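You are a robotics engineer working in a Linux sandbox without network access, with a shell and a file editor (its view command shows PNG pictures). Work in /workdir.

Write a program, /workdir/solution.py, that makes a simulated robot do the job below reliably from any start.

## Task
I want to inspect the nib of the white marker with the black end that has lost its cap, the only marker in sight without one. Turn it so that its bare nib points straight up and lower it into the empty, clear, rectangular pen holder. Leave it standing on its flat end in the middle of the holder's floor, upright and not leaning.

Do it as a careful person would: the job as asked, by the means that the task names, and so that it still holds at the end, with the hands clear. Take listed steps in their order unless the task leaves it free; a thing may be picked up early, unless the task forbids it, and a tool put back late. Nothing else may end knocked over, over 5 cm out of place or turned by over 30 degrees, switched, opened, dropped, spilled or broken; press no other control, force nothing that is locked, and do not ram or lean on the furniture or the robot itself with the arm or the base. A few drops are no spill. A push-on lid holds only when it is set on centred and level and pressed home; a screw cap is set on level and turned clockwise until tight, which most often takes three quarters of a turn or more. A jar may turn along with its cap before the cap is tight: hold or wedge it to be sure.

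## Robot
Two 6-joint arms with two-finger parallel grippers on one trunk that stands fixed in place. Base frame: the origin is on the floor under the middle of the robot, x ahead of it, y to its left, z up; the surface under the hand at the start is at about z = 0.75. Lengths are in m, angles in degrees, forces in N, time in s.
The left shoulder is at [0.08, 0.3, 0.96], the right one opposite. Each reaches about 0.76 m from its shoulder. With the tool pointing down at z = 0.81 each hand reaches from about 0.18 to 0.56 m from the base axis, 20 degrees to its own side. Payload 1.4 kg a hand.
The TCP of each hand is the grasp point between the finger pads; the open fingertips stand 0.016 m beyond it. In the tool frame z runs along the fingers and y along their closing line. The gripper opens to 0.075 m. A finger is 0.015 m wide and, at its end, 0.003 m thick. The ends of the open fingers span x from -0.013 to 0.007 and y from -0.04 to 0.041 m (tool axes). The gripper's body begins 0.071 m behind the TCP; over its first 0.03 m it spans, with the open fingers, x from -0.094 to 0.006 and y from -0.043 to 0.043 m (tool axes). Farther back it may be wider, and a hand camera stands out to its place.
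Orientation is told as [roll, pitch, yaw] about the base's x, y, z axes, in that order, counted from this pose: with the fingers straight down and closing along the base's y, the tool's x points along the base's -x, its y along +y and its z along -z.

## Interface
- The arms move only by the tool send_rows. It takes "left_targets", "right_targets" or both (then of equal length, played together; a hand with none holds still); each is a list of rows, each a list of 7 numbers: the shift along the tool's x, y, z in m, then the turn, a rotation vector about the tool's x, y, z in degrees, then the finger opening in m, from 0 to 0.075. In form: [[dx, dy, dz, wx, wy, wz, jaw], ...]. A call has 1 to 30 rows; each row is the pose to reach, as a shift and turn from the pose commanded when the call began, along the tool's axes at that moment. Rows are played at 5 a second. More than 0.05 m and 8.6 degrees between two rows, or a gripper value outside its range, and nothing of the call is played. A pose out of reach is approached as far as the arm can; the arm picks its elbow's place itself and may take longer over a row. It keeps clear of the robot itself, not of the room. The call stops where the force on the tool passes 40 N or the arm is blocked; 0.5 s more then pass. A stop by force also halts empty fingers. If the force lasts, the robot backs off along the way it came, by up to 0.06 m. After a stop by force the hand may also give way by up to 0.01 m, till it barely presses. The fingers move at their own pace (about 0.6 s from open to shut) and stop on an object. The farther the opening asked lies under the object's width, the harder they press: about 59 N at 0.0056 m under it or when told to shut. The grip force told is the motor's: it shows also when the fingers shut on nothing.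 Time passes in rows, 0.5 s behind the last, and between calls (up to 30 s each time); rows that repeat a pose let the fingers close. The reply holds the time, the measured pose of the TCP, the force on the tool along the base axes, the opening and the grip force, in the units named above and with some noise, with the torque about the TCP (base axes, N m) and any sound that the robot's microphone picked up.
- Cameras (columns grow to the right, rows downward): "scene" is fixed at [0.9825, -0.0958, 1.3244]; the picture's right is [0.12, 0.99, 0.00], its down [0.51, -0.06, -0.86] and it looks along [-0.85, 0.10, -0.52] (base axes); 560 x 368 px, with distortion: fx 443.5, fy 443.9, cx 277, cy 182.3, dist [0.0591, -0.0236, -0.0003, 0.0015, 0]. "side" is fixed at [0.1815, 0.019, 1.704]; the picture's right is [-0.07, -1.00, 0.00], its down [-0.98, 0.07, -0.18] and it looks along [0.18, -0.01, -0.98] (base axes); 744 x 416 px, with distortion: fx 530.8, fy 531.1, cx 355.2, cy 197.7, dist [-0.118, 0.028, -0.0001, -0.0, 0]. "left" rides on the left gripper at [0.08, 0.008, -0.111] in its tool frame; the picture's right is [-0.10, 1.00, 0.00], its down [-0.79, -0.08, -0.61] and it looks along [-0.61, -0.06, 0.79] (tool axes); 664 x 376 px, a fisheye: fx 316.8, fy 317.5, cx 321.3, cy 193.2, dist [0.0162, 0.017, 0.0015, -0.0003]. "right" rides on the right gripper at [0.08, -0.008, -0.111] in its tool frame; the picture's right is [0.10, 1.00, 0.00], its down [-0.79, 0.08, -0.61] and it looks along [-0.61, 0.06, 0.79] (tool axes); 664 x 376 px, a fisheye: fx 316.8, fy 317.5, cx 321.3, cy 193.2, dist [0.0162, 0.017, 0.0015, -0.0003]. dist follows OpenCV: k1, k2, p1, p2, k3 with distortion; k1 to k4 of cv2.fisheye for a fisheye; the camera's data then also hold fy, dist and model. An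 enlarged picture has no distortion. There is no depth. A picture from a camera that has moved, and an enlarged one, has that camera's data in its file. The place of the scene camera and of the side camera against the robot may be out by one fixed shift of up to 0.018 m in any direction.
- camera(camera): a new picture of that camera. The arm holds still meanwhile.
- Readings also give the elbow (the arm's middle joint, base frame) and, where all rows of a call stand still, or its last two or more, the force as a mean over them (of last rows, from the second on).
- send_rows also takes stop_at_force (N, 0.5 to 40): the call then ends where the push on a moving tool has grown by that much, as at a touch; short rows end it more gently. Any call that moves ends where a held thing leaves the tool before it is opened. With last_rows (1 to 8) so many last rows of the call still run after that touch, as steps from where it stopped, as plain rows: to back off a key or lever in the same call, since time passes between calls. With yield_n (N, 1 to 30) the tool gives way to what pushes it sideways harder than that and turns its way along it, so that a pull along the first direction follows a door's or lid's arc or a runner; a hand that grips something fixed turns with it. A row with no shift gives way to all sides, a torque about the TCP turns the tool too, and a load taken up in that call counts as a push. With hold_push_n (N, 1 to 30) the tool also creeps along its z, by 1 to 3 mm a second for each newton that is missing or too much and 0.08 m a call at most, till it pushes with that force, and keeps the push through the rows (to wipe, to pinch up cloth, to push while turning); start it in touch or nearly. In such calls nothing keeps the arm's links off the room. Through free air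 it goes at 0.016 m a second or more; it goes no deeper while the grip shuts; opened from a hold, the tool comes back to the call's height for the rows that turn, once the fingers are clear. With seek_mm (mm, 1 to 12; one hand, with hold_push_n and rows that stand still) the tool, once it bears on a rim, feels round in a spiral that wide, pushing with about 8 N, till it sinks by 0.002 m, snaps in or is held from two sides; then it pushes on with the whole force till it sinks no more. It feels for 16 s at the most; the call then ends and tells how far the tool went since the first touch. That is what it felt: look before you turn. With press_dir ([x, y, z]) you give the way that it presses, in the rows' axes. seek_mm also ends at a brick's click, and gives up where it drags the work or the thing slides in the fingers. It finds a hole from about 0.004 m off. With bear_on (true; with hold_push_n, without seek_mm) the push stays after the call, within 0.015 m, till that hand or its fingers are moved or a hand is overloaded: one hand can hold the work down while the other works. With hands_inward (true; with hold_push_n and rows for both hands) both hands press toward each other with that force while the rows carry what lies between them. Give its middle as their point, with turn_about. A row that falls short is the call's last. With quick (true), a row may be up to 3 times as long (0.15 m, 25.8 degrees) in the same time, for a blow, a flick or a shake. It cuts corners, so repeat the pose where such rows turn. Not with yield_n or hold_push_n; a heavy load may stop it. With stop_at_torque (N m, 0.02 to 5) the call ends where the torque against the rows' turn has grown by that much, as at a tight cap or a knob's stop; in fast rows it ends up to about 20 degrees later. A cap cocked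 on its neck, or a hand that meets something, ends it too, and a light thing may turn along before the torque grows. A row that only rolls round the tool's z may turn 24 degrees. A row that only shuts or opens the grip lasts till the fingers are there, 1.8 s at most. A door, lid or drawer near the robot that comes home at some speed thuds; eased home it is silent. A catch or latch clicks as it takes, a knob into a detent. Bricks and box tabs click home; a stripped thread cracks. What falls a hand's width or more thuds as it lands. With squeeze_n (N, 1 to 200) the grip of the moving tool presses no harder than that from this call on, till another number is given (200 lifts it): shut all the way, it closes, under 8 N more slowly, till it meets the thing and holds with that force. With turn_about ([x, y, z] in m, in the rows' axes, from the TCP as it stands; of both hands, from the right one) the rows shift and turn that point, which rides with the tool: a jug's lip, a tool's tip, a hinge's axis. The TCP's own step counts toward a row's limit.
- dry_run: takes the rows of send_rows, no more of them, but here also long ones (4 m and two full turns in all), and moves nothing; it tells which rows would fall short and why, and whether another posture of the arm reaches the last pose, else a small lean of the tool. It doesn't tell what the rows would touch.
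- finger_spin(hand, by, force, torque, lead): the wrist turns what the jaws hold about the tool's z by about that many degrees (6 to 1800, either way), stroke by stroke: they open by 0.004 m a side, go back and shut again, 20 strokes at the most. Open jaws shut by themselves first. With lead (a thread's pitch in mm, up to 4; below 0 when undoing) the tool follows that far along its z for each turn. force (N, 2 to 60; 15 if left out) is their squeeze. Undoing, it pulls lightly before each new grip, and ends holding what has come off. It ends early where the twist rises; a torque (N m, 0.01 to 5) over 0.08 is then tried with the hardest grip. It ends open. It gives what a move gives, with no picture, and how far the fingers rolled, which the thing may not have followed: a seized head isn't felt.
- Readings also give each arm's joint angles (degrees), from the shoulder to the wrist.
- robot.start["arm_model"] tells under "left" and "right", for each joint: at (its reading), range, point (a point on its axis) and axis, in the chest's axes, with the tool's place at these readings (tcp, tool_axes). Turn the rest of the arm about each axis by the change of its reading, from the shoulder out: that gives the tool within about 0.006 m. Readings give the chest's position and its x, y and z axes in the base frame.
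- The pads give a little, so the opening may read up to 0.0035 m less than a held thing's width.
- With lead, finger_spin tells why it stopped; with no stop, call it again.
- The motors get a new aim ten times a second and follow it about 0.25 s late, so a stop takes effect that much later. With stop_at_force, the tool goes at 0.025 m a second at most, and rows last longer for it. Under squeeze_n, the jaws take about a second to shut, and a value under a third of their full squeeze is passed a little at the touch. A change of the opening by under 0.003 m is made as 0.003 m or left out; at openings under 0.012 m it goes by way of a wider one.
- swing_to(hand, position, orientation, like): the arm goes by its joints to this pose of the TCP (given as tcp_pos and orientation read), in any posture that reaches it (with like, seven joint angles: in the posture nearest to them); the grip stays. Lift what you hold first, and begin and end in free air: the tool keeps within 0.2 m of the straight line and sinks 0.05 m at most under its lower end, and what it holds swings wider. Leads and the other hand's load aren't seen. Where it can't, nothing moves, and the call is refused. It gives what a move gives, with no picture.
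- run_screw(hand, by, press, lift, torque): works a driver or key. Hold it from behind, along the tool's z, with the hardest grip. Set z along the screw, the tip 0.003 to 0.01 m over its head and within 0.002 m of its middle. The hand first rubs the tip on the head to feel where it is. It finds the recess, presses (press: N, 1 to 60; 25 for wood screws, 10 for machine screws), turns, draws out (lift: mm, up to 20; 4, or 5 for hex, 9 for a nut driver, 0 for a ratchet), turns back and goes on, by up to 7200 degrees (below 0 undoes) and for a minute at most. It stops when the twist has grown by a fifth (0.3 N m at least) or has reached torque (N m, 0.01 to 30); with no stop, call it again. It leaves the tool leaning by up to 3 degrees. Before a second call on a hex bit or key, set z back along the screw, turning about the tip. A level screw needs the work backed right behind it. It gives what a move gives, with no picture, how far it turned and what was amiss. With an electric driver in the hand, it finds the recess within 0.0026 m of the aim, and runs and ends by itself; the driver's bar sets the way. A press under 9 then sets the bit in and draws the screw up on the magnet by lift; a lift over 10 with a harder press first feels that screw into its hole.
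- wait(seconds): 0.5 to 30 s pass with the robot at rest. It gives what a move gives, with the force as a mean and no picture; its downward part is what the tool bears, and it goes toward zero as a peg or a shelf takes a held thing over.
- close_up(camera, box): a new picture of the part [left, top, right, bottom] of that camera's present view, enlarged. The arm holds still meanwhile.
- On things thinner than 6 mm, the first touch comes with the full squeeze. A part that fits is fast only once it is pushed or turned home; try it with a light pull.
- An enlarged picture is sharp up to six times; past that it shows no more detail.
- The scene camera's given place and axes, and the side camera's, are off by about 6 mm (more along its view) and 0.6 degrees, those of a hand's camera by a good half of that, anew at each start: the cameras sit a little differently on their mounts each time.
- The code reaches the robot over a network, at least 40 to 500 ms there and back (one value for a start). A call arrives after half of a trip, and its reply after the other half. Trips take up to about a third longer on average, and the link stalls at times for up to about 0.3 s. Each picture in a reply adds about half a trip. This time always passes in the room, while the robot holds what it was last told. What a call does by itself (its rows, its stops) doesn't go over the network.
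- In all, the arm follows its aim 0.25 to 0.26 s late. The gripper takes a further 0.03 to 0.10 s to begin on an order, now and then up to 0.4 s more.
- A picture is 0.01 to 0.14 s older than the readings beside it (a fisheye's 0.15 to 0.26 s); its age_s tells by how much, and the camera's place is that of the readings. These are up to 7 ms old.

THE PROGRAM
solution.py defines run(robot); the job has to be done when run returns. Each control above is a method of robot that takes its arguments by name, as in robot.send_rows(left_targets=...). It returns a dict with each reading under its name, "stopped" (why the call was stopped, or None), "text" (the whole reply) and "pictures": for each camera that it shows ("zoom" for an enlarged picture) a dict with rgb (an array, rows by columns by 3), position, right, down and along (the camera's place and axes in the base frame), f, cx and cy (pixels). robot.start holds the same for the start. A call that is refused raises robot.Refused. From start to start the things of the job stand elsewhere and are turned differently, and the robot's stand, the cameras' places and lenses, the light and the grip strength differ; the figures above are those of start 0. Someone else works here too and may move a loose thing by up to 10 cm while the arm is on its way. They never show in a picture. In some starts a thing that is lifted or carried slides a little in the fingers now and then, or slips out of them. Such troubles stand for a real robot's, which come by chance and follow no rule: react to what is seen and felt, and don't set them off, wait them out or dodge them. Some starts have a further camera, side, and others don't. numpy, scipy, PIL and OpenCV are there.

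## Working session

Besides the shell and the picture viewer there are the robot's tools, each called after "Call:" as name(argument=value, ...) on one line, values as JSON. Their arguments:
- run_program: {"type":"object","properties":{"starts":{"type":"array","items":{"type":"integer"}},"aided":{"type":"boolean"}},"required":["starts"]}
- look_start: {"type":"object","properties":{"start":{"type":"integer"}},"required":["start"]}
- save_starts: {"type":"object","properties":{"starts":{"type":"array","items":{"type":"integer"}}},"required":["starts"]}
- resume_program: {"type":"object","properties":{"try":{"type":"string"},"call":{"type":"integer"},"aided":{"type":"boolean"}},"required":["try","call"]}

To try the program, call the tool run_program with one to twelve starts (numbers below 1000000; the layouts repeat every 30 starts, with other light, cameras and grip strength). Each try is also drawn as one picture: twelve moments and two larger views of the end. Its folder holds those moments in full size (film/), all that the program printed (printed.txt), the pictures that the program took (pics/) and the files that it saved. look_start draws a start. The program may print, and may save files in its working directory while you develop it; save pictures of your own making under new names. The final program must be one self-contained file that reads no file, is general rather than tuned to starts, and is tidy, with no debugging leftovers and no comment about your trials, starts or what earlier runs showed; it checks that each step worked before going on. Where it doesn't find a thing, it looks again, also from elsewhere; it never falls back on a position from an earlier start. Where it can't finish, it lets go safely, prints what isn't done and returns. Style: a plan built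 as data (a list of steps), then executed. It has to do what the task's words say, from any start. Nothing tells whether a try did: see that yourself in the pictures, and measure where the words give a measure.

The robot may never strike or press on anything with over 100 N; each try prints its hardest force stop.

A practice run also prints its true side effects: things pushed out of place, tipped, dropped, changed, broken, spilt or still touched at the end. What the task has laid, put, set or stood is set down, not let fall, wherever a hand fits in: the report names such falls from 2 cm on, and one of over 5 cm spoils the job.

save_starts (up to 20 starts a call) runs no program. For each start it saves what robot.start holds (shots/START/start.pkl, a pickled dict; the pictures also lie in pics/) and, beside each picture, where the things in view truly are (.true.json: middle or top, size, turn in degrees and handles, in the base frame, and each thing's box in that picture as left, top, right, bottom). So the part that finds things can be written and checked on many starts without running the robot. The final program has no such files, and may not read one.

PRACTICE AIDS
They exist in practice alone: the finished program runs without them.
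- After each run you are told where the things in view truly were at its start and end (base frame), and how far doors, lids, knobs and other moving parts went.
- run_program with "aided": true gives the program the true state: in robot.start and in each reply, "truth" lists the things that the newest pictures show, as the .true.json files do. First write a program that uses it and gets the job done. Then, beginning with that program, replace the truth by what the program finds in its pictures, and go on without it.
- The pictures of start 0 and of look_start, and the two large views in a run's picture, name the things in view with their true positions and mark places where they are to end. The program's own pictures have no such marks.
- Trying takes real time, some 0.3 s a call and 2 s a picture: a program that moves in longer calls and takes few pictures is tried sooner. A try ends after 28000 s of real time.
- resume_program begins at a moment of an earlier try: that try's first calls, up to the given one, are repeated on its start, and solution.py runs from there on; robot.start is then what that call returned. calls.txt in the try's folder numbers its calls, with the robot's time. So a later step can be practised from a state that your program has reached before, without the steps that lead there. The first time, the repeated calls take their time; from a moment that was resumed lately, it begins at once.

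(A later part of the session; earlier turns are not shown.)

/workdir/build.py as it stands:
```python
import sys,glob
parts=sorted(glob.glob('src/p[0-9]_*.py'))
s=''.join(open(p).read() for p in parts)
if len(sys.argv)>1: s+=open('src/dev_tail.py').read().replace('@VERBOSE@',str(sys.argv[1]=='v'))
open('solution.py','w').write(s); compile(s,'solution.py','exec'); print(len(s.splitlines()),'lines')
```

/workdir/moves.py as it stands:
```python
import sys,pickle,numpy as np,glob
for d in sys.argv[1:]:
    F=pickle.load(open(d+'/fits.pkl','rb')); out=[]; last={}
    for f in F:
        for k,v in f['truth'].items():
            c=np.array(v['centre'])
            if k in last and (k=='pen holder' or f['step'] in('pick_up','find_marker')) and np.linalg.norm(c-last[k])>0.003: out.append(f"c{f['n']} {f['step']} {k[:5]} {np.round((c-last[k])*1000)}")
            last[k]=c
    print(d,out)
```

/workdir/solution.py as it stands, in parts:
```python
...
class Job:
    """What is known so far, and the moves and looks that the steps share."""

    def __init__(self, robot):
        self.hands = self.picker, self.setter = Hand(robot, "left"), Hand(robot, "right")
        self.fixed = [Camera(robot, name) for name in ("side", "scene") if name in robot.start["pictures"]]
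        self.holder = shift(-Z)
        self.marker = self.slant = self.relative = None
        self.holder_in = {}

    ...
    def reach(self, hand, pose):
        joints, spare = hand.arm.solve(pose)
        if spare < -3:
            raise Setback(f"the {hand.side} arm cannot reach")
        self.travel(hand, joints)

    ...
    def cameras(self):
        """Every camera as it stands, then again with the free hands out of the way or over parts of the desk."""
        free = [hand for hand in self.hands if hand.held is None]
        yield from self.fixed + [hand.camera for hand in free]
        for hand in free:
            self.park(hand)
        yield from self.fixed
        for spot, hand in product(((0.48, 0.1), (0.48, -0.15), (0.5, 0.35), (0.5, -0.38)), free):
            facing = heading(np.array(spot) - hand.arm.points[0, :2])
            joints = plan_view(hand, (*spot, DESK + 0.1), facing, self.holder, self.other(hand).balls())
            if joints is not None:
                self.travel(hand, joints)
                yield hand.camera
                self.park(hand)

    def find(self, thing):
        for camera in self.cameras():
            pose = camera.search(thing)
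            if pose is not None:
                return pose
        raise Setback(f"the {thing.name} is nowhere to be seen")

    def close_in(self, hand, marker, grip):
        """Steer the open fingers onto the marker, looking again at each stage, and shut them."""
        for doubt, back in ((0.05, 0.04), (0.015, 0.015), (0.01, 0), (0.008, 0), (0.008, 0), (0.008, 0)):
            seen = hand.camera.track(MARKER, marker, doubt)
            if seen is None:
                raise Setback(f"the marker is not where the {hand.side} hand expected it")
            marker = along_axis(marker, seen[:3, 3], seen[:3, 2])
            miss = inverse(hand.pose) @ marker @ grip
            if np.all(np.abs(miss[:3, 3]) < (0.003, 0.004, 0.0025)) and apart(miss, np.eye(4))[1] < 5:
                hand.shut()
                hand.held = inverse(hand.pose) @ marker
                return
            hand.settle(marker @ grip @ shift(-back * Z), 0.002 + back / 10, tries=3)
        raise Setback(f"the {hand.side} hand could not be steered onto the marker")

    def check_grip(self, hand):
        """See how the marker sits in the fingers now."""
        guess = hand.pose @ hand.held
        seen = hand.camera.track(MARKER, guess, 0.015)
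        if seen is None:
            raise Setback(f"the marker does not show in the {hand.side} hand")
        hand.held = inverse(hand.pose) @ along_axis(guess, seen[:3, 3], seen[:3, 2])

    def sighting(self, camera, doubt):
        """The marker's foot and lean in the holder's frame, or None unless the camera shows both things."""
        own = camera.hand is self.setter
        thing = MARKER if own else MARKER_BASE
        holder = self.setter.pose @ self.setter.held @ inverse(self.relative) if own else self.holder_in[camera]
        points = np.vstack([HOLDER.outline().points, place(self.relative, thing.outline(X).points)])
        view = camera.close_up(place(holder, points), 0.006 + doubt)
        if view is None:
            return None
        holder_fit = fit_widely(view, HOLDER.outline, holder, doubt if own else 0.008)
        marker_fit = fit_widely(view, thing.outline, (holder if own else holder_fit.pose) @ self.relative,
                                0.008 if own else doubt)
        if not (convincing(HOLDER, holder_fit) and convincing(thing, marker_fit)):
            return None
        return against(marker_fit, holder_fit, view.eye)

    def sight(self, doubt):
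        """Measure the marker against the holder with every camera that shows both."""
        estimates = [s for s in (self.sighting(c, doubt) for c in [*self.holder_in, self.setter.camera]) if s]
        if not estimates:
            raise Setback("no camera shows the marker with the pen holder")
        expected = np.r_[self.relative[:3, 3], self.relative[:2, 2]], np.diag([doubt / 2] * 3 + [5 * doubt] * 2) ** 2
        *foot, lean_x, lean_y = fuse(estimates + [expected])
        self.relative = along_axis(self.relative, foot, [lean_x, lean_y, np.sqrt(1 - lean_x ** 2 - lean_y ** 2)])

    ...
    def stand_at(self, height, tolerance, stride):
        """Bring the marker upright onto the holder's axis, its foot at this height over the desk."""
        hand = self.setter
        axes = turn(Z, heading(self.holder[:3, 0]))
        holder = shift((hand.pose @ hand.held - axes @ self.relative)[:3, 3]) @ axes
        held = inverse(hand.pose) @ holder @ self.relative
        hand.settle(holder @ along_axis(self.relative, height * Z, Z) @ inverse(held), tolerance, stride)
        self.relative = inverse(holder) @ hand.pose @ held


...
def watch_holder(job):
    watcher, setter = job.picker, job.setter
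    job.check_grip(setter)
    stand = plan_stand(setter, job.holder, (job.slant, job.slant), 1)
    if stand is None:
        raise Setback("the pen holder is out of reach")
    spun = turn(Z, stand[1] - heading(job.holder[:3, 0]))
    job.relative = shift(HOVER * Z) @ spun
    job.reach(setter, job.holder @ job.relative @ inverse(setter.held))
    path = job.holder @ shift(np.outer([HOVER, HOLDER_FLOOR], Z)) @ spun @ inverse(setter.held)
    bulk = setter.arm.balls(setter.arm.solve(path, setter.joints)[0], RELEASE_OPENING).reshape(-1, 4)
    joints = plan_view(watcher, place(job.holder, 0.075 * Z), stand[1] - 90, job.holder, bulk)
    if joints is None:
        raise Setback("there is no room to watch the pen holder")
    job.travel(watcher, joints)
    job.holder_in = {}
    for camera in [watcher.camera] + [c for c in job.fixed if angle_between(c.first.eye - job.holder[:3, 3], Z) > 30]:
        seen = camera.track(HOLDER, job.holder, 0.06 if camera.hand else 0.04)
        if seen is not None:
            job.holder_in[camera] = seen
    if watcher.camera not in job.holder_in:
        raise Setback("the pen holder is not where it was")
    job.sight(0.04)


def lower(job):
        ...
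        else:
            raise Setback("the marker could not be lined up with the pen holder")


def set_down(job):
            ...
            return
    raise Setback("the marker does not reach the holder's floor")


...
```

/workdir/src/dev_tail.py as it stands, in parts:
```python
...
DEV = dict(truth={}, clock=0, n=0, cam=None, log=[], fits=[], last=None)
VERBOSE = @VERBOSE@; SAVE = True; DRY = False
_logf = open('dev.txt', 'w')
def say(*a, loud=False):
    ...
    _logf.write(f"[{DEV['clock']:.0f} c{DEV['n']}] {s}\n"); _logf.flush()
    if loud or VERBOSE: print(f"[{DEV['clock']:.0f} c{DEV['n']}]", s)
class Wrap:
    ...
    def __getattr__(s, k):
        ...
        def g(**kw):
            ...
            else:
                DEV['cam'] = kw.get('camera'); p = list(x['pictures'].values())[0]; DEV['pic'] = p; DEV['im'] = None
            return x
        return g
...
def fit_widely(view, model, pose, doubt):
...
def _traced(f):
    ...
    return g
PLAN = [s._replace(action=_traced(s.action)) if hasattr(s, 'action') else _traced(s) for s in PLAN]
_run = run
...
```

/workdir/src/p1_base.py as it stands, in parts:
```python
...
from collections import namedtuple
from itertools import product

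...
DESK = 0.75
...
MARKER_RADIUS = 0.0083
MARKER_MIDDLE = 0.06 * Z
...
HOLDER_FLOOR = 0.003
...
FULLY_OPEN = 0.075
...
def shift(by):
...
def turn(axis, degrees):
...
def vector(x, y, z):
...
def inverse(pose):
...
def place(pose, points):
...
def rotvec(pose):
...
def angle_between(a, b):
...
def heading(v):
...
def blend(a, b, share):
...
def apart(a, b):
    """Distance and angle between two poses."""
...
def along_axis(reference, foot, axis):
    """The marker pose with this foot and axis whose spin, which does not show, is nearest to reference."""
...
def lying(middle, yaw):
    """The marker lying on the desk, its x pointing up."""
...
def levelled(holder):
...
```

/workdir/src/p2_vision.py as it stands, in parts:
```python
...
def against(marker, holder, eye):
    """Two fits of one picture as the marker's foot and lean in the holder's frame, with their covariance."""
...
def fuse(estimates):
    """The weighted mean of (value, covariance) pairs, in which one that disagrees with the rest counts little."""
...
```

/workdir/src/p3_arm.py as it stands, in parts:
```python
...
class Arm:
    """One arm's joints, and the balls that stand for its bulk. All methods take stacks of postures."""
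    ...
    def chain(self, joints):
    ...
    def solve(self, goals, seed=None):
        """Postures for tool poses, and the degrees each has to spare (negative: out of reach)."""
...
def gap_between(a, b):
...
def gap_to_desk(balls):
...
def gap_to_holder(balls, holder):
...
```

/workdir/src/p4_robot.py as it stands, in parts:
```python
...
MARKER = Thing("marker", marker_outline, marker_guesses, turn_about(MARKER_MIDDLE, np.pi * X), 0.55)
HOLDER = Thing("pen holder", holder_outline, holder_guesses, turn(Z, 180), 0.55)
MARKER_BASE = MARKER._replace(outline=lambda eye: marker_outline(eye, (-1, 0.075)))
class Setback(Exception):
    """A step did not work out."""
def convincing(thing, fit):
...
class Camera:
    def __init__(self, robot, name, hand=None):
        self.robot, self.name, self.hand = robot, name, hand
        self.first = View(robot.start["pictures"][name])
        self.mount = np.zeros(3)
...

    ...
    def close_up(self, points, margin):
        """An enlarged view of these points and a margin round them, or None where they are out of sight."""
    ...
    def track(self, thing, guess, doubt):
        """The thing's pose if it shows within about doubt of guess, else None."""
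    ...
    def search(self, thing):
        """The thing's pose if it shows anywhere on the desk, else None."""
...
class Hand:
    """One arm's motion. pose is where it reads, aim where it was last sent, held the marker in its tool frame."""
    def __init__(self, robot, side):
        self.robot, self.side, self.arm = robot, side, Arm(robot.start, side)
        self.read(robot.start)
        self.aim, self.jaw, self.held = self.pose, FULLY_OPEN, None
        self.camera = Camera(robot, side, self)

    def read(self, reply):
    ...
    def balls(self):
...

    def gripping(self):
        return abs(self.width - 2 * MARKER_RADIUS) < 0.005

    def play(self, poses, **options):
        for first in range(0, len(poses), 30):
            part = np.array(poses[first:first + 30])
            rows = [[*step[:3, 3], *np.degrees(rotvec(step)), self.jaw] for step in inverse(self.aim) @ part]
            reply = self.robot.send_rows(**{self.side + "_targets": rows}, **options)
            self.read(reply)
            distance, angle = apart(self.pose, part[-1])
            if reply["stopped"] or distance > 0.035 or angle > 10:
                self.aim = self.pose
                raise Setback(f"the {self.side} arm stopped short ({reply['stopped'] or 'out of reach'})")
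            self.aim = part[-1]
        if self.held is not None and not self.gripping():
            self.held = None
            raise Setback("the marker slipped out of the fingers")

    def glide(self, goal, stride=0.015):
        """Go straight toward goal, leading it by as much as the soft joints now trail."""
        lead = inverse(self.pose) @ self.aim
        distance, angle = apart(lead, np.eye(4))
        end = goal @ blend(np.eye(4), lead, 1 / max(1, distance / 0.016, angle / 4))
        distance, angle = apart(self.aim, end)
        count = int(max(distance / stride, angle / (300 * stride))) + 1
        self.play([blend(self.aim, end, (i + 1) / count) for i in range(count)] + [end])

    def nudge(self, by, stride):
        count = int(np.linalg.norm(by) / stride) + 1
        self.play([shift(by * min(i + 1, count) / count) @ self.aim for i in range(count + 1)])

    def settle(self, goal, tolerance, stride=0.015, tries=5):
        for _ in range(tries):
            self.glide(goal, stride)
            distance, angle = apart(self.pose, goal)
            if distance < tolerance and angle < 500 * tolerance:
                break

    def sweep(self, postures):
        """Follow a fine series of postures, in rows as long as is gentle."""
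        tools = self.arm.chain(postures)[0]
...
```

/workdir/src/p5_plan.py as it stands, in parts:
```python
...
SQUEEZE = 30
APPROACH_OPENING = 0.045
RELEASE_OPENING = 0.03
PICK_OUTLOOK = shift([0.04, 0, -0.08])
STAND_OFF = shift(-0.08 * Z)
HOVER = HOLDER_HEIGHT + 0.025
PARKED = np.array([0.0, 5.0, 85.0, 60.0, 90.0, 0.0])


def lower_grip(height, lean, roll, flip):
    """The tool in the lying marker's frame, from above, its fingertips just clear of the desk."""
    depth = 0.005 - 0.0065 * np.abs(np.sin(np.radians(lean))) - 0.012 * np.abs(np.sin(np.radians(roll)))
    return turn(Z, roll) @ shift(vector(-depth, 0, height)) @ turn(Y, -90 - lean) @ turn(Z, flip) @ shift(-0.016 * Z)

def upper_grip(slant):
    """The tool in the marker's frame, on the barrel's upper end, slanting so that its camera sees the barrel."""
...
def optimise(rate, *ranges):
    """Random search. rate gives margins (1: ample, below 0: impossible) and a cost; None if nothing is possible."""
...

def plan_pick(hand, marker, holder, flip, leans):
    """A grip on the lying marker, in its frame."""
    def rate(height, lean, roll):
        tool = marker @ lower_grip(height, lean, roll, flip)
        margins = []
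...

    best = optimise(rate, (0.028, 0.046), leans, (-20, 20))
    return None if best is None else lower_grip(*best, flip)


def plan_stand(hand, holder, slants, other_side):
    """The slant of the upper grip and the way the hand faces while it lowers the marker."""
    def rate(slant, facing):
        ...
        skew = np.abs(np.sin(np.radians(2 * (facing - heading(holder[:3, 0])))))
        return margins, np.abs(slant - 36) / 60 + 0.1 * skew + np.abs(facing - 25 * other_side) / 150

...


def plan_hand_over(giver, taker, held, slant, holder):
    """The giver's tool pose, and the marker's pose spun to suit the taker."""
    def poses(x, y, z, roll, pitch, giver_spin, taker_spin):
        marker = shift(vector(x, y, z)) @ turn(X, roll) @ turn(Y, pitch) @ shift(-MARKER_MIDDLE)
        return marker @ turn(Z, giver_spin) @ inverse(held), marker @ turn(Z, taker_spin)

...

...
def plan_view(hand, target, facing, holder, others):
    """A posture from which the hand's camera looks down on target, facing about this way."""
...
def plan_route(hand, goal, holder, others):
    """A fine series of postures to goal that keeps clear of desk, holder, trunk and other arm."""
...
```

```bash
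cd /workdir && python3 moves.py runs/016_*; for s in 31 33 34 35 36 37 38 40 41 43; do echo "## $s $(grep 'held ' runs/016_start$s/dev.txt | sed 's/.*held //; s/foot//; s/axis//' | tr '\n' '|')"; done; for s in 35 41 37; do echo "#### $s"; sed -n '/== set_down/,$p' runs/016_start$s/dev.txt | grep -v 'fit c' | cut -c1-170 | grep -v '^\[.*\]     ' | sed 's/range.*//' ; done
```

```text
runs/016_start31 []
runs/016_start33 []
runs/016_start34 []
runs/016_start35 []
runs/016_start36 []
runs/016_start37 []
runs/016_start38 []
runs/016_start40 []
runs/016_start41 []
runs/016_start43 []
## 31 left  [-42.8   0.4  10.3]  [100.   -0.2   2. ] w 15.9|left  [-43.7   0.7  10.1]  [100.   -0.1   0.9] w 15.9|right  [51.3  1.8 79.7]  [-58.1  -0.9 -81.4] w 16.3|
## 33 left  [-41.2  -0.4   7.5]  [99.8  0.8  6.4] w 15.9|left  [-41.3  -1.2   4.6]  [99.3  0.7 11.6] w 15.8|right  [54.9  0.4 83.5]  [-59.4  -0.5 -80.4] w 15.9|
## 34 left  [-40.5   0.6  12.7]  [99.6 -1.8 -9.1] w 16.0|left  [-40.   -0.8  11.9]  [99.5 -1.5 -9.6] w 16.0|right  [55.7 -0.2 82.7]  [-59.6  -0.2 -80.3] w 16.3|
## 35 left  [-41.   -0.3  12.4]  [99.8 -0.2 -5.6] w 15.8|left  [-40.   -0.2  12.9]  [99.9 -0.1 -5.4] w 15.8|right  [51.9 -0.  82.7]  [-59.2   0.4 -80.6] w 16.3|
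## 36 left  [-41.5   0.3   9.8]  [100.   -0.8   1.8] w 16.3|left  [-40.9   0.1  10.2]  [100.   -0.3   0.9] w 16.0|right  [56.5  0.1 82.9]  [-58.9  -0.3 -80.8] w 16.0|
## 37 left  [-42.   -0.3  21.4]  [ 97.6   0.3 -21.7] w 16.0|left  [-41.7   0.6  20.7]  [ 98.6   0.4 -16.5] w 16.0|right  [52.7 -0.2 81.8]  [-58.5   0.3 -81.1] w 16.3|
## 38 left  [-42.1   0.1  11.3]  [100.   -0.1   2.2] w 15.8|left  [-40.9  -1.3  11. ]  [100.   -0.1   3.1] w 15.8|right  [53.4 -1.2 81.7]  [-58.    0.6 -81.5] w 16.3|
## 40 left  [-41.5   0.3  11.9]  [100.   -0.4   1.1] w 16.0|left  [-41.    1.1  12.7]  [100.   -0.2   0.7] w 16.0|right  [55.5  1.4 81.6]  [-60.5  -0.1 -79.6] w 16.0|
## 41 left  [-42.5  -0.2   9.2]  [100.   -0.5   1.9] w 15.9|left  [-41.7  -1.2   9.1]  [100.   -0.2   1.2] w 15.9|right  [54.6 -0.4 83.5]  [-59.9   0.9 -80. ] w 16.2|
## 43 left  [-42.7   0.1  14.4]  [ 99.   -0.6 -13.8] w 15.9|left  [-42.    1.5  15.6]  [ 98.9  -0.3 -14.6] w 15.9|right  [55.2  0.4 82.9]  [-60.2   0.1 -79.9] w 16.1|
#### 35
[84 c56] == set_down
      want pos [ 489.8 -142.4  840.8] q [ 18.4  27.8 106.7  11.5  84.2  -3.4] 
    c57 right rows 7 pos [ 492.  -141.5  848.7] w 16.2 F [-0.5 -0.4  2. ] q [ 18.3  27.  106.5  11.7  83.9  -3.6]
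[87 c60] sight foot [3.6 1.  3.3] (pred [3.4 0.8 3. ]) mid [ 3.7  0.8 67.3] axis [ 0.1 -0.1] (pred [0.1 0. ]) TRUE mid [ 4.   0.8 67. ] tilt 1 hyaw -25.0 (c60)
[87 c60] == let_go
      want pos [ 489.8 -142.4  840.8] q [ 18.4  27.8 106.7  11.5  84.2  -3.4] 
    c61 right rows 2 pos [ 491.7 -141.8  847.2] w 21.1 F [-0.4 -1.4  1.6] q [ 18.3  27.2 106.5  11.7  83.9  -3.6]
      want pos [ 489.8 -142.4  840.8] q [ 18.4  27.8 106.7  11.5  84.2  -3.4] 
    c62 right rows 2 pos [ 492.3 -142.2  847.4] w 30.1 F [-0.5  0.2  1.7] q [ 18.2  27.2 106.5  11.6  83.8  -3.6]
[91 c62] == move_clear
      want pos [ 489.8 -142.4  910.8] q [18.4 21.8 98.3 26.  84.2 -3.4] 
    c63 right rows 13 pos [ 488.2 -143.6  902.9] w 30.1 F [ 1.9 -0.4 -1.7] q [18.2 22.6 98.6 25.8 84.  -3.6]
      want pos [ 430.1 -300.1 1052.7] q [ 0.  5. 85. 60. 90.  0.] 
    c64 right rows 10 pos [ 431.3 -297.7 1046.2] w 30.1 F [ 0.4  0.2 -2.2] q [ 0.3  5.5 85.9 59.2 89.8 -0.3]
      want pos [ 430.   299.9 1052.7] q [ 0.  5. 85. 60. 90.  0.] 
    c65 left rows 14 pos [ 431.1  297.6 1046.6] w 74.8 F [ 1.   0.2 -1. ] q [ 0.3  5.7 85.4 59.7 89.9 -0.1]
[100 c65] end TRUE mid [ 3.6  1.8 67. ] tilt 0 hyaw -26.0 (c65)
#### 41
[84 c55] == set_down
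      want pos [ 404.1 -108.2  859.9] q [ 29.4  10.1 130.3  -1.6  91.8   4.6] 
    c56 right rows 7 pos [ 408.  -107.8  866.4] w 15.9 F [-0.2 -0.2  3.9] q [ 29.1   9.5 129.6  -0.9  91.6   4.4]
[87 c58] sight foot [-0.9 -2.6  3.1] (pred [-1.3 -1.4  2.5]) mid [-1.4 -2.7 67.1] axis [-0.5 -0.1] (pred [-0.3 -1.1]) TRUE mid [-1.7 -2.6 67. ] tilt 0 hyaw 142.0 (c58)
[87 c58] == let_go
      want pos [ 404.1 -108.2  859.9] q [ 29.4  10.1 130.3  -1.6  91.8   4.6] 
    c59 right rows 2 pos [ 407.3 -107.9  865.6] w 20.9 F [-0.4 -2.4  2.4] q [ 29.2   9.5 129.9  -1.5  91.7   4.4]
      want pos [ 404.1 -108.2  859.9] q [ 29.4  10.1 130.3  -1.6  91.8   4.6] 
    c60 right rows 2 pos [ 407.  -107.9  864.5] w 29.9 F [-0.6 -1.9  1.6] q [ 29.2   9.6 129.9  -1.5  91.7   4.4]
[91 c60] == move_clear
      want pos [ 404.1 -108.2  929.9] q [ 29.4   2.4 120.9  15.5  91.8   4.6] 
    c61 right rows 13 pos [ 402.5 -110.3  923.4] w 29.9 F [ 0.2 -0.5 -2.9] q [ 29.2   2.9 121.4  15.4  91.7   4.4]
      want pos [ 430.  -300.  1053.1] q [ 0.  5. 85. 60. 90.  0.] 
    c62 right rows 10 pos [ 431.1 -299.7 1053.5] w 29.9 F [-3.   1.2 -3.4] q [ 0.1  4.9 85.1 59.6 90.2  0.1]
      want pos [ 430.1  300.  1053. ] q [ 0.  5. 85. 60. 90.  0.] 
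    c63 left rows 14 pos [ 429.3  299.  1046.6] w 74.8 F [ 0.6 -0.7 -1.6] q [ 0.1  5.3 85.8 59.7 89.8 -0.5]
[100 c63] end TRUE mid [-2.5 -3.3 67. ] tilt 0 hyaw 141.0 (c63)
#### 37
[123 c70] == set_down
      want pos [ 466.1 -128.5  853.2] q [ 20.5  20.7 116.9   3.1  83.3  -1.7] 
    c71 right rows 6 pos [ 468.1 -126.7  859.9] w 16.0 F [-0.5  0.3  2.9] q [ 20.8  20.  116.6   3.2  83.7  -1.7]
[127 c74] sight foot [-1.9  1.8  2.9] (pred [-2.7 -0.1  2.9]) mid [-1.7  1.5 66.9] axis [ 0.2 -0.3] (pred [ 0.6 -0.1]) TRUE mid [-1.9  1.2 67. ] tilt 1 hyaw -120.0 (c74)
[127 c74] == let_go
      want pos [ 466.1 -128.5  853.2] q [ 20.5  20.7 116.9   3.1  83.3  -1.7] 
    c75 right rows 2 pos [ 468.  -126.8  859. ] w 21.3 F [-0.6  0.7  2. ] q [ 20.7  20.1 116.6   3.1  83.4  -1.7]
      want pos [ 466.1 -128.5  853.2] q [ 20.5  20.7 116.9   3.1  83.3  -1.7] 
    c76 right rows 2 pos [ 467.6 -126.3  858.4] w 30.0 F [-1.7 -0.8  1.1] q [ 20.8  20.2 116.6   3.2  83.5  -1.7]
[132 c76] == move_clear
      want pos [ 466.1 -128.5  923.2] q [ 20.5  13.9 108.3  18.5  83.3  -1.7] 
    c77 right rows 13 pos [ 463.3 -128.9  915.2] w 30.0 F [-0.4  0.2 -1.9] q [ 20.7  14.6 108.8  18.3  83.4  -1.8]
      want pos [ 430.1 -299.8 1052.6] q [-0.  5. 85. 60. 90. -0.] 
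    c78 right rows 10 pos [ 431.8 -296.9 1045.8] w 30.0 F [ 0.7  0.2 -2. ] q [ 0.4  5.7 85.7 59.4 89.8  0. ]
      want pos [ 430.1  300.2 1052.6] q [ 0.  5. 85. 60. 90.  0.] 
    c79 left rows 14 pos [ 428.9  299.3 1046.7] w 74.9 F [ 0.5 -0.7 -1.4] q [ 0.1  5.3 85.8 59.8 90.  -0.2]
[142 c79] end TRUE mid [-2.4  2.1 67. ] tilt 0 hyaw -120.0 (c79)
```

```bash
cd /workdir && cp -r src src_v1 && python3 - <<'E'
p='src/p4_robot.py'; s=open(p).read()
old=s[s.index("    def gripping(self):"):]
new='''    def gripping(self):
        return self.jaw == 0 and 0.008 < self.width < 2 * MARKER_RADIUS + 0.004

    def play(self, poses, **options):
        for first in range(0, len(poses), 30):
            part = np.array(poses[first:first + 30])
            rows = [[*step[:3, 3], *np.degrees(rotvec(step)), self.jaw] for step in inverse(self.aim) @ part]
            reply = self.robot.send_rows(**{self.side + "_targets": rows}, **options)
            self.read(reply)
            distance, angle = apart(self.pose, part[-1])
            arrived = not reply["stopped"] and distance < 0.035 and angle < 10
            self.aim = part[-1] if arrived else self.pose
            if self.held is not None and not self.gripping():
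                raise Setback("the marker slipped out of the fingers")
            if not arrived:
                raise Setback(f"the {self.side} arm stopped short ({reply['stopped'] or 'out of reach'})")

    def glide(self, goal, stride=0.015):
        """Go straight toward goal, leading it by as much as the soft joints now trail."""
        lead = inverse(self.pose) @ self.aim
        distance, angle = apart(lead, np.eye(4))
        end = goal @ blend(np.eye(4), lead, 1 / max(1, distance / 0.016, angle / 4))
        distance, angle = apart(self.aim, end)
        count = int(max(distance / stride, angle / (300 * stride))) + 1
        self.play([blend(self.aim, end, (i + 1) / count) for i in range(count)] + [end])

    def settle(self, goal, tolerance, stride=0.015, tries=5):
        for _ in range(tries):
            self.glide(goal, stride)
            distance, angle = apart(self.pose, goal)
            if distance < tolerance and angle < 500 * tolerance:
                break

    def nudge(self, by, stride):
        """Shift without drifting aside: where the joints reverse, their lag changes sides too."""
        start = self.aim
        if (self.aim - self.pose)[:3, 3] @ by < 0 and apart(self.aim, self.pose)[0] < 0.014:
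            start = self.pose @ inverse(self.aim) @ self.pose
        count = int(np.linalg.norm(by) / stride) + 1
        self.play([shift(by * min(i + 1, count) / count) @ start for i in range(count + 1)])

    def sweep(self, postures):
        """Follow a fine series of postures, in rows as long as is gentle."""
        tools = self.arm.chain(postures)[0]
        rows = [self.aim]
        for tool, following in zip(tools, tools[1:]):
            distance, angle = apart(rows[-1], following)
            if distance > 0.028 or angle > 6.5:
                rows.append(tool)
        self.play(rows[1:] + [tools[-1]] * 2)
        if apart(self.pose, self.aim)[0] > 0.02:
            self.aim = self.pose

    def open_to(self, opening):
        self.jaw, self.held = opening, None
        self.play([self.aim] * 2)

    def shut(self):
        self.jaw = 0.0
        self.play([self.aim] * 6, squeeze_n=SQUEEZE)
        if not self.gripping():
            raise Setback(f"the {self.side} fingers did not close on the barrel")

    def put_down(self):
        """Sink till the marker bears on something, and let go of it."""
        for _ in range(30):
            before = self.pose[2, 3]
            self.nudge(-0.006 * Z, 0.004)
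            if before - self.pose[2, 3] < 0.001 and self.pose[2, 3] - self.aim[2, 3] > 0.01:
                break
        self.open_to(RELEASE_OPENING)
        self.nudge(0.06 * Z, 0.008)


'''
s=s.replace(old,new)
s=s.replace('''        self.robot, self.side, self.arm = robot, side, Arm(robot.start, side)
''','''        self.robot, self.side, self.arm = robot, side, Arm(robot.start, side)
        self.inward = 1 if side == "right" else -1
''')
open(p,'w').write(s)

p='src/p5_plan.py'; s=open(p).read()
s=s.replace('''PARKED = np.array([0.0, 5.0, 85.0, 60.0, 90.0, 0.0])
''','''PARKED = np.array([0.0, 5.0, 85.0, 60.0, 90.0, 0.0])
SLANTS = (30, 52)

GripStyle = namedtuple("GripStyle", "flip heights leans rolls")
HANDY_GRIPS = [GripStyle(0, (0.028, 0.046), (-5, 20), (-20, 20)), GripStyle(180, (0.028, 0.046), (-20, 3), (-20, 20))]
OTHER_GRIPS = [GripStyle(flip, (0.012, 0.095), (-35, 35), (-35, 35)) for flip in (0, 180)]
''')
s=s.replace("def plan_pick(hand, marker, holder, flip, leans):","def plan_pick(hand, marker, holder, style):")
s=s.replace("tool = marker @ lower_grip(height, lean, roll, flip)","tool = marker @ lower_grip(height, lean, roll, style.flip)")
s=s.replace('''    best = optimise(rate, (0.028, 0.046), leans, (-20, 20))
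    return None if best is None else lower_grip(*best, flip)
''','''    best = optimise(rate, style.heights, style.leans, style.rolls)
    return None if best is None else lower_grip(*best, style.flip)


def plan_put(hand, home, holder):
    """A tool pose with the held marker just over the desk near home: lying if the grip allows it, else standing."""
    rest = lying((0, 0), 0) if abs(hand.held[2, 2]) < 0.65 else shift(DESK * Z)

    def marker(x, y, veer):
        spot = place(home, MARKER_MIDDLE) * [1, 1, 0] + vector(x, y, 0.025)
        return shift(spot) @ turn(Z, heading(home[:3, 2]) + veer) @ rest

    def rate(x, y, veer):
        joints, spare = hand.arm.solve(marker(x, y, veer) @ inverse(hand.held))
        gap = gap_to_holder(hand.arm.balls(joints, FULLY_OPEN, hand.held), holder)
        return [spare / 8, (gap - 0.015) / 0.04], np.hypot(x, y) / 0.2 + np.abs(veer) / 200

    best = optimise(rate, (-0.03, 0.05), (-0.12, 0.12), (-180, 180))
    return None if best is None else marker(*best) @ inverse(hand.held)
''')
s=s.replace("def plan_stand(hand, holder, slants, other_side):","def plan_stand(hand, holder, slants):").replace("25 * other_side","25 * hand.inward")
open(p,'w').write(s)
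E
cat > src/p6_steps.py <<'E'
# ------------------------------------------------------------------- steps

class Job:
    """What is known so far, and the moves and looks that the steps share."""

    def __init__(self, robot):
        self.robot = robot
        self.hands = self.picker, self.setter = Hand(robot, "left"), Hand(robot, "right")
        self.fixed = [Camera(robot, name) for name in ("side", "scene") if name in robot.start["pictures"]]
        self.holder = shift(-Z)
        self.marker = self.home = self.grip = self.relative = None
        self.holder_in = {}

    def other(self, hand):
        return self.hands[hand is self.hands[0]]

    def take_stock(self):
        """Let things come to rest, and feel which hand still has the marker."""
        reply = self.robot.wait(seconds=1.5)
        for hand in self.hands:
            hand.read(reply)
            if not hand.gripping():
                hand.held = None

    def travel(self, hand, joints):
        hand.sweep(plan_route(hand, joints, self.holder, self.other(hand).balls()))

    def reach(self, hand, pose):
        joints, spare = hand.arm.solve(pose)
        if spare < -3:
            raise Setback(f"the {hand.side} arm cannot reach")
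        self.travel(hand, joints)

    def park(self, hand):
        if np.abs(hand.joints - PARKED).max() > 3:
            self.travel(hand, PARKED)

    def rise(self, hand):
        """Go straight up till the hand and its load are clear of desk and holder."""
        for _ in range(4):
            if min(gap_to_desk(hand.balls()), gap_to_holder(hand.balls(), self.holder)) < 0.03:
                hand.nudge(0.04 * Z, 0.007)

    def put_aside(self, hand):
        pose = plan_put(hand, self.home, self.holder)
        if pose is not None:
            self.reach(hand, pose)
        hand.put_down()

    def cameras(self):
        """Every camera as it stands, then again with the free hands out of the way or over parts of the desk."""
        free = [hand for hand in self.hands if hand.held is None]
        yield from self.fixed + [hand.camera for hand in free]
        for hand in free:
            self.park(hand)
        yield from self.fixed
        for spot, hand in product(((0.48, 0.1), (0.48, -0.15), (0.5, 0.35), (0.5, -0.38)), free):
            facing = heading(np.array(spot) - hand.arm.points[0, :2])
            joints = plan_view(hand, (*spot, DESK + 0.1), facing, self.holder, self.other(hand).balls())
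            if joints is not None:
                self.travel(hand, joints)
                yield hand.camera
                self.park(hand)

    def find(self, thing):
        for camera in self.cameras():
            pose = camera.search(thing)
            if pose is not None:
                return pose
        raise Setback(f"the {thing.name} is nowhere to be seen")

    def follow_holder(self, *nearby):
        """See where the holder stands now; hidden from all cameras, it is taken to have stayed."""
        cameras = [*nearby, *self.fixed[::-1]]
        tracked = (camera.track(HOLDER, self.holder, 0.04) for camera in cameras)
        found = (camera.search(HOLDER) for camera in self.fixed)
        self.holder = levelled(next((pose for pose in chain(tracked, found) if pose is not None), self.holder))

    def close_in(self, hand):
        """Steer the open fingers onto the marker, looking again at each stage, and shut them."""
        marker = self.marker
        for doubt, back in ((0.05, 0.04), (0.015, 0.015), (0.01, 0), (0.008, 0), (0.008, 0), (0.008, 0)):
            seen = hand.camera.track(MARKER, marker, doubt)
            if seen is None:
                raise Setback(f"the marker is not where the {hand.side} hand expected it")
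            marker = along_axis(marker, seen[:3, 3], seen[:3, 2])
            miss = inverse(hand.pose) @ marker @ self.grip
            if np.all(np.abs(miss[:3, 3]) < (0.003, 0.004, 0.0025)) and apart(miss, np.eye(4))[1] < 5:
                hand.shut()
                hand.held = inverse(hand.pose) @ marker
                return
            joints = hand.arm.solve(marker @ self.grip, hand.joints)[0]
            if gap_to_holder(hand.arm.balls(joints, hand.jaw), self.holder) < -0.008:
                raise Setback("the pen holder is in the way")
            hand.settle(marker @ self.grip @ shift(-back * Z), 0.002 + back / 10, tries=3)
        raise Setback(f"the {hand.side} hand could not be steered onto the marker")

    def check_grip(self, hand):
        """See how the marker sits in the fingers now; it may have slid or swivelled between them."""
        for swivel in (0, -14, 14, -28, 28):
            guess = hand.pose @ turn(Y, swivel) @ hand.held
            seen = hand.camera.track(MARKER, guess, 0.02)
            if seen is not None:
                hand.held = inverse(hand.pose) @ along_axis(guess, seen[:3, 3], seen[:3, 2])
                return
        raise Setback(f"the marker does not show in the {hand.side} hand")

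    def sighting(self, camera, doubt):
        """The marker's foot and lean in the holder's frame, or None unless the camera shows both things."""
        own = camera.hand is self.setter
        thing = MARKER if own else MARKER_BASE
        holder = self.setter.pose @ self.setter.held @ inverse(self.relative) if own else self.holder_in[camera]
        points = np.vstack([HOLDER.outline().points, place(self.relative, thing.outline(X).points)])
        view = camera.close_up(place(holder, points), 0.006 + doubt)
        if view is None:
            return None
        holder_fit = fit_widely(view, HOLDER.outline, holder, doubt if own else 0.008)
        marker_fit = fit_widely(view, thing.outline, (holder if own else holder_fit.pose) @ self.relative,
                                0.008 if own else doubt)
        if not (convincing(HOLDER, holder_fit) and convincing(thing, marker_fit)):
            return None
        return against(marker_fit, holder_fit, view.eye)

    def sight(self, doubt):
        """Measure the marker against the holder with every camera that shows both."""
        cameras = [*self.holder_in] + [self.setter.camera] * (self.setter.held is not None)
        estimates = [s for s in (self.sighting(camera, doubt) for camera in cameras) if s]
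        if not estimates:
            raise Setback("no camera shows the marker with the pen holder")
        expected = np.r_[self.relative[:3, 3], self.relative[:2, 2]], np.diag([doubt / 2] * 3 + [5 * doubt] * 2) ** 2
        *foot, lean_x, lean_y = fuse(estimates + [expected])
        self.relative = along_axis(self.relative, foot, [lean_x, lean_y, np.sqrt(1 - lean_x ** 2 - lean_y ** 2)])

    def lined_up(self, offset, lean):
        """Whether the marker's foot is this near to the holder's axis, and it leans no more than this."""
        return np.linalg.norm(self.relative[:2, 3]) < offset and angle_between(self.relative[:3, 2], Z) < lean

    def stand_at(self, height, tolerance):
        """Bring the marker upright onto the holder's axis, its foot at this height over the desk."""
        hand = self.setter
        axes = turn(Z, heading(self.holder[:3, 0]))
        holder = shift((hand.pose @ hand.held - axes @ self.relative)[:3, 3]) @ axes
        held = inverse(hand.pose) @ holder @ self.relative
        hand.settle(holder @ along_axis(self.relative, height * Z, Z) @ inverse(held), tolerance, 0.01)
        self.relative = inverse(holder) @ hand.pose @ held


def make_room(job):
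    for hand in sorted(job.hands, key=lambda hand: hand.held is not None):
        if hand.held is None:
            if hand.jaw == 0 and hand.width > 0.002:
                hand.open_to(RELEASE_OPENING)
            if gap_between(hand.balls(), job.other(hand).balls()) < 0.02:
                hand.glide(hand.pose @ STAND_OFF)
        job.rise(hand)
    for hand in job.hands:
        if hand.held is None:
            hand.jaw = FULLY_OPEN
            job.park(hand)


def find_holder(job):
    job.holder = levelled(job.find(HOLDER))


def find_marker(job):
    marker = job.find(MARKER)
    job.marker = lying(place(marker, MARKER_MIDDLE), heading(marker[:3, 2]))
    if job.home is None:
        job.home = job.marker


def choose_grip(job):
    """Best is the hand on the marker's side, near the flat end; any other grip serves to lay it down afresh."""
    hands = job.hands if job.marker[1, 3] > job.holder[1, 3] else job.hands[::-1]
    able = [hand for hand in hands if plan_stand(job.other(hand), job.holder, SLANTS) is not None]
    if not able:
        raise Setback("the pen holder is out of reach")
    for hand, style in chain(product(able, HANDY_GRIPS), product(hands, OTHER_GRIPS)):
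        job.grip = plan_pick(hand, job.marker, job.holder, style)
        if job.grip is not None:
            job.picker, job.setter = hand, job.other(hand)
            return
    raise Setback("neither hand can get at the marker")


def pick_up(job):
    hand = job.picker
    hand.jaw = APPROACH_OPENING
    job.reach(hand, job.marker @ job.grip @ PICK_OUTLOOK)
    job.follow_holder(hand.camera)
    job.close_in(hand)
    hand.nudge(0.045 * Z, 0.01)


def turn_upright(job):
    job.check_grip(job.picker)
    job.follow_holder()
    stand = plan_stand(job.setter, job.holder, SLANTS)
    meeting = None if stand is None else plan_hand_over(job.picker, job.setter, stand[0], job.holder)
    job.park(job.setter)
    if meeting is None:
        job.put_aside(job.picker)
        raise Setback("the hands cannot meet with this grip, so the marker was laid down again")
    job.reach(job.picker, meeting[0])
    job.marker, job.grip = meeting[1], upper_grip(stand[0])


def hand_over(job):
    giver, taker = job.picker, job.setter
    job.check_grip(giver)
    job.follow_holder()
    marker = giver.pose @ giver.held
    job.marker = along_axis(job.marker, marker[:3, 3], marker[:3, 2])
    taker.jaw = APPROACH_OPENING
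    job.reach(taker, job.marker @ job.grip @ STAND_OFF)
    job.close_in(taker)
    giver.open_to(APPROACH_OPENING)
    giver.glide(giver.pose @ STAND_OFF)
    giver.jaw = FULLY_OPEN
    job.park(giver)


def carry_over(job):
    hand = job.setter
    job.check_grip(hand)
    job.follow_holder()
    stand = plan_stand(hand, job.holder, [angle_between(hand.held[:3, 2], -Z)] * 2)
    if stand is None:
        raise Setback("the pen holder is out of reach")
    job.relative = shift(HOVER * Z) @ turn(Z, stand[1] - heading(job.holder[:3, 0]))
    job.reach(hand, job.holder @ job.relative @ inverse(hand.held))


def watch_holder(job):
    watcher, setter = job.picker, job.setter
    path = shift(np.outer([0, HOLDER_FLOOR - HOVER], Z)) @ setter.pose
    bulk = setter.arm.balls(setter.arm.solve(path, setter.joints)[0], RELEASE_OPENING).reshape(-1, 4)
    facing = heading(setter.pose[:3, 2]) + 90 * watcher.inward
    joints = plan_view(watcher, place(job.holder, 0.075 * Z), facing, job.holder, bulk)
    if joints is None:
        raise Setback("there is no room to watch the pen holder")
    job.travel(watcher, joints)
    job.holder_in = {}
    for camera in [watcher.camera] + [c for c in job.fixed if angle_between(c.first.eye - job.holder[:3, 3], Z) > 30]:
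        seen = camera.track(HOLDER, job.holder, 0.06 if camera.hand else 0.04)
        if seen is not None:
            job.holder_in[camera] = seen
    if watcher.camera not in job.holder_in:
        raise Setback("the pen holder is not where it was")
    job.sight(0.04)


def lower(job):
    for height, offset, lean in ((HOVER, 0.005, 3), (0.08, 0.005, 3), (0.04, 0.004, 2), (0.016, 0.0025, 1.5)):
        for _ in range(6):
            job.stand_at(height, offset * 0.6)
            job.sight(0.01)
            if job.lined_up(offset, lean):
                break
        else:
            raise Setback("the marker could not be lined up with the pen holder")


def set_down(job):
    hand = job.setter
    for _ in range(5):
        before = hand.pose
        hand.nudge((HOLDER_FLOOR - 0.002 - job.relative[2, 3]) * Z, 0.003)
        job.relative = shift((hand.pose - before)[:3, 3] @ job.holder[:3, :3]) @ job.relative
        job.sight(0.008)
        if not job.lined_up(0.005, 2.5):
            raise Setback("the marker came down off the middle or leaning")
        if job.relative[2, 3] < HOLDER_FLOOR + 0.001:
            return
    raise Setback("the marker does not reach the holder's floor")


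def let_go(job):
    hand = job.setter
    for opening in (0.021, RELEASE_OPENING):
        hand.open_to(opening)
    hand.nudge(0.07 * Z, 0.006)
    job.park(hand)


def inspect(job):
    job.sight(0.008)
    if not job.lined_up(0.007, 3):
        raise Setback("the marker is off the middle or leaning")


def withdraw(job):
    job.park(job.picker)


# -------------------------------------------------------------------- plan

Step = namedtuple("Step", "goal action")
REGROUP = [Step("take the hands back", make_room)]
FETCH = [Step("find the pen holder", find_holder),
         Step("find the marker without a cap", find_marker),
         Step("choose a hand and a grip", choose_grip),
         Step("pick the marker up", pick_up)]
TURN = [Step("turn it nib up", turn_upright),
        Step("take it by its upper end", hand_over)]
STAND = [Step("carry it over the pen holder", carry_over),
         Step("watch from the side", watch_holder),
         Step("lower it into the pen holder", lower),
         Step("stand it on the holder's floor", set_down),
         Step("let go", let_go),
         Step("see that it stands upright in the middle", inspect),
         Step("move the hands clear", withdraw)]
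ATTEMPTS = 8


def build_plan(job):
    """The steps that remain, by which hand has the marker."""
    if job.setter.held is not None:
        return STAND
    if job.picker.held is not None:
        return TURN + STAND
    return FETCH + TURN + STAND


def execute(job, plan):
    """Carry out the steps in order, and return those that are left undone."""
    for index, step in enumerate(plan):
        try:
            step.action(job)
        except (Setback, job.robot.Refused) as trouble:
            print(f"Could not {step.goal}: {trouble}.")
            job.take_stock()
            return plan[index:]
    return []


def put_marker_aside(job):
    for hand in job.hands:
        if hand.held is not None:
            job.put_aside(hand)


def run(robot):
    job = Job(robot)
    undone = execute(job, build_plan(job))
    for _ in range(ATTEMPTS - 1):
        if undone:
            undone = execute(job, REGROUP + build_plan(job))
    if undone:
        for step in REGROUP + [Step("put the marker aside", put_marker_aside)] + REGROUP:
            execute(job, [step])
        print("Not done: " + "; ".join(step.goal for step in undone) + ".")
    else:
        print("The marker stands nib up in the middle of the pen holder.")
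E
python3 - <<'E'
p='/workdir/src/p5_plan.py'; s=open(p).read()
s=s.replace("def plan_hand_over(giver, taker, held, slant, holder):","def plan_hand_over(giver, taker, slant, holder):").replace("@ inverse(held), marker","@ inverse(giver.held), marker")
open(p,'w').write(s)
p='/workdir/src/p1_base.py'; s=open(p).read()
s=s.replace("from itertools import product","from itertools import chain, product")
open(p,'w').write(s)
p='/workdir/src/dev_tail.py'; s=open(p).read()
s=s.replace("PLAN = [s._replace(action=_traced(s.action)) if hasattr(s, 'action') else _traced(s) for s in PLAN]",
"""for _l in (REGROUP, FETCH, TURN, STAND): _l[:] = [s._replace(action=_traced(s.action)) for s in _l]
_print = print
def print(*a):
    _logf.write('PRINT ' + ' '.join(map(str, a)) + '\\n'); _logf.flush(); _print(*a)""")
s=s.replace("if loud or VERBOSE: print(","if loud or VERBOSE: _print(")
s=s.replace("""            else:
                DEV['cam']""","""            elif k != 'wait':
                DEV['cam']""")
open(p,'w').write(s)
E
cd /workdir && python3 build.py q && grep -L side runs/016_*/dev.txt | wc -l; grep -c 'search side' runs/016_*/dev.txt; cat t1.py
```

```text
1294 lines
0
runs/016_start31/dev.txt:2
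runs/016_start33/dev.txt:2
runs/016_start34/dev.txt:2
runs/016_start35/dev.txt:2
runs/016_start36/dev.txt:2
runs/016_start37/dev.txt:2
runs/016_start38/dev.txt:2
runs/016_start40/dev.txt:2
runs/016_start41/dev.txt:2
runs/016_start43/dev.txt:2
exec(''.join(open(f'src/{p}.py').read() for p in('p1_base','p2_vision','p3_arm','p4_robot','p5_plan')))
import pickle,time,glob,json,sys
np.set_printoptions(precision=2,suppress=True,linewidth=200)
class R: pass
for s in map(int,sys.argv[1:]):
    r=R(); r.start=pickle.load(open(f'shots/{s}/start.pkl','rb')); th={}
    for f in glob.glob(f'shots/{s}/pics/*.true.json'):
        for t in json.load(open(f))['things']: th[t['name']]=t
    M=lying(th['black dry-wipe marker']['centre'],-167);H=shift([*th['pen holder']['centre'][:2],DESK])@turn(Z,th['pen holder']['yaw'])
    A,B=Hand(r,'left'),Hand(r,'right'); t0=time.time()
    print(s,'M',M[:2,3],'H',H[:2,3],th['pen holder']['yaw'],'mount',A.camera.mount*1000,B.camera.mount*1000)
    slant,facing=plan_stand(B,H,(30,52),1)
    g=plan_pick(A,M,H,0,(-5,20)); 
    if g is None: print('no pick'); continue
    t1=time.time()
    ho=plan_hand_over(A,B,inverse(g),slant,H); t2=time.time()
    print('   slant,facing',round(slant),round(facing),'pick z',(M@g)[:3,2],'s',g[2,3].round(3),A.arm.solve(M@g)[0].round())
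    if ho is None: print('no handover'); continue
    qa,sa=A.arm.solve(ho[0]);qb,sb=B.arm.solve(ho[1]@upper_grip(slant))
    print('   over',place(ho[1],MARKER_MIDDLE),ho[1][:3,2],qa.round(),qb.round(),'gap',gap_between(A.arm.balls(qa,.04),B.arm.balls(qb,.04)).round(3))
    qs=B.arm.solve(np.array([shift(place(H,h*Z))@turn(Z,facing)@upper_grip(slant) for h in(.006,HOVER)]))[0]
    q=plan_view(A,place(H,.075*Z),facing-90,H,B.arm.balls(qs,.03).reshape(-1,4))
    if q is None: print('no view'); continue
    c=A.arm.chain(q)[0]@A.camera.in_tool; d=place(H,.075*Z)-c[:3,3]
    print('   view',q.round(),'dist',np.linalg.norm(d).round(2),'veer',(heading(d)-facing+90).round(),'dip',(angle_between(d,Z)-90).round(),'px',(d@c[:3,:3]/np.linalg.norm(d)),'times',round(t1-t0,1),round(t2-t1,1),round(time.time()-t2,1))
```

```bash
cd /workdir && sed -i 's/thing = MARKER if own else MARKER_BASE/thing = MARKER if own or self.setter.held is None else MARKER_BASE/' src/p6_steps.py && python3 build.py q && for s in $(seq 0 29); do ls shots/$s/pics | grep -q side || echo -n "noside:$s "; done; echo
```

```text
1294 lines
```

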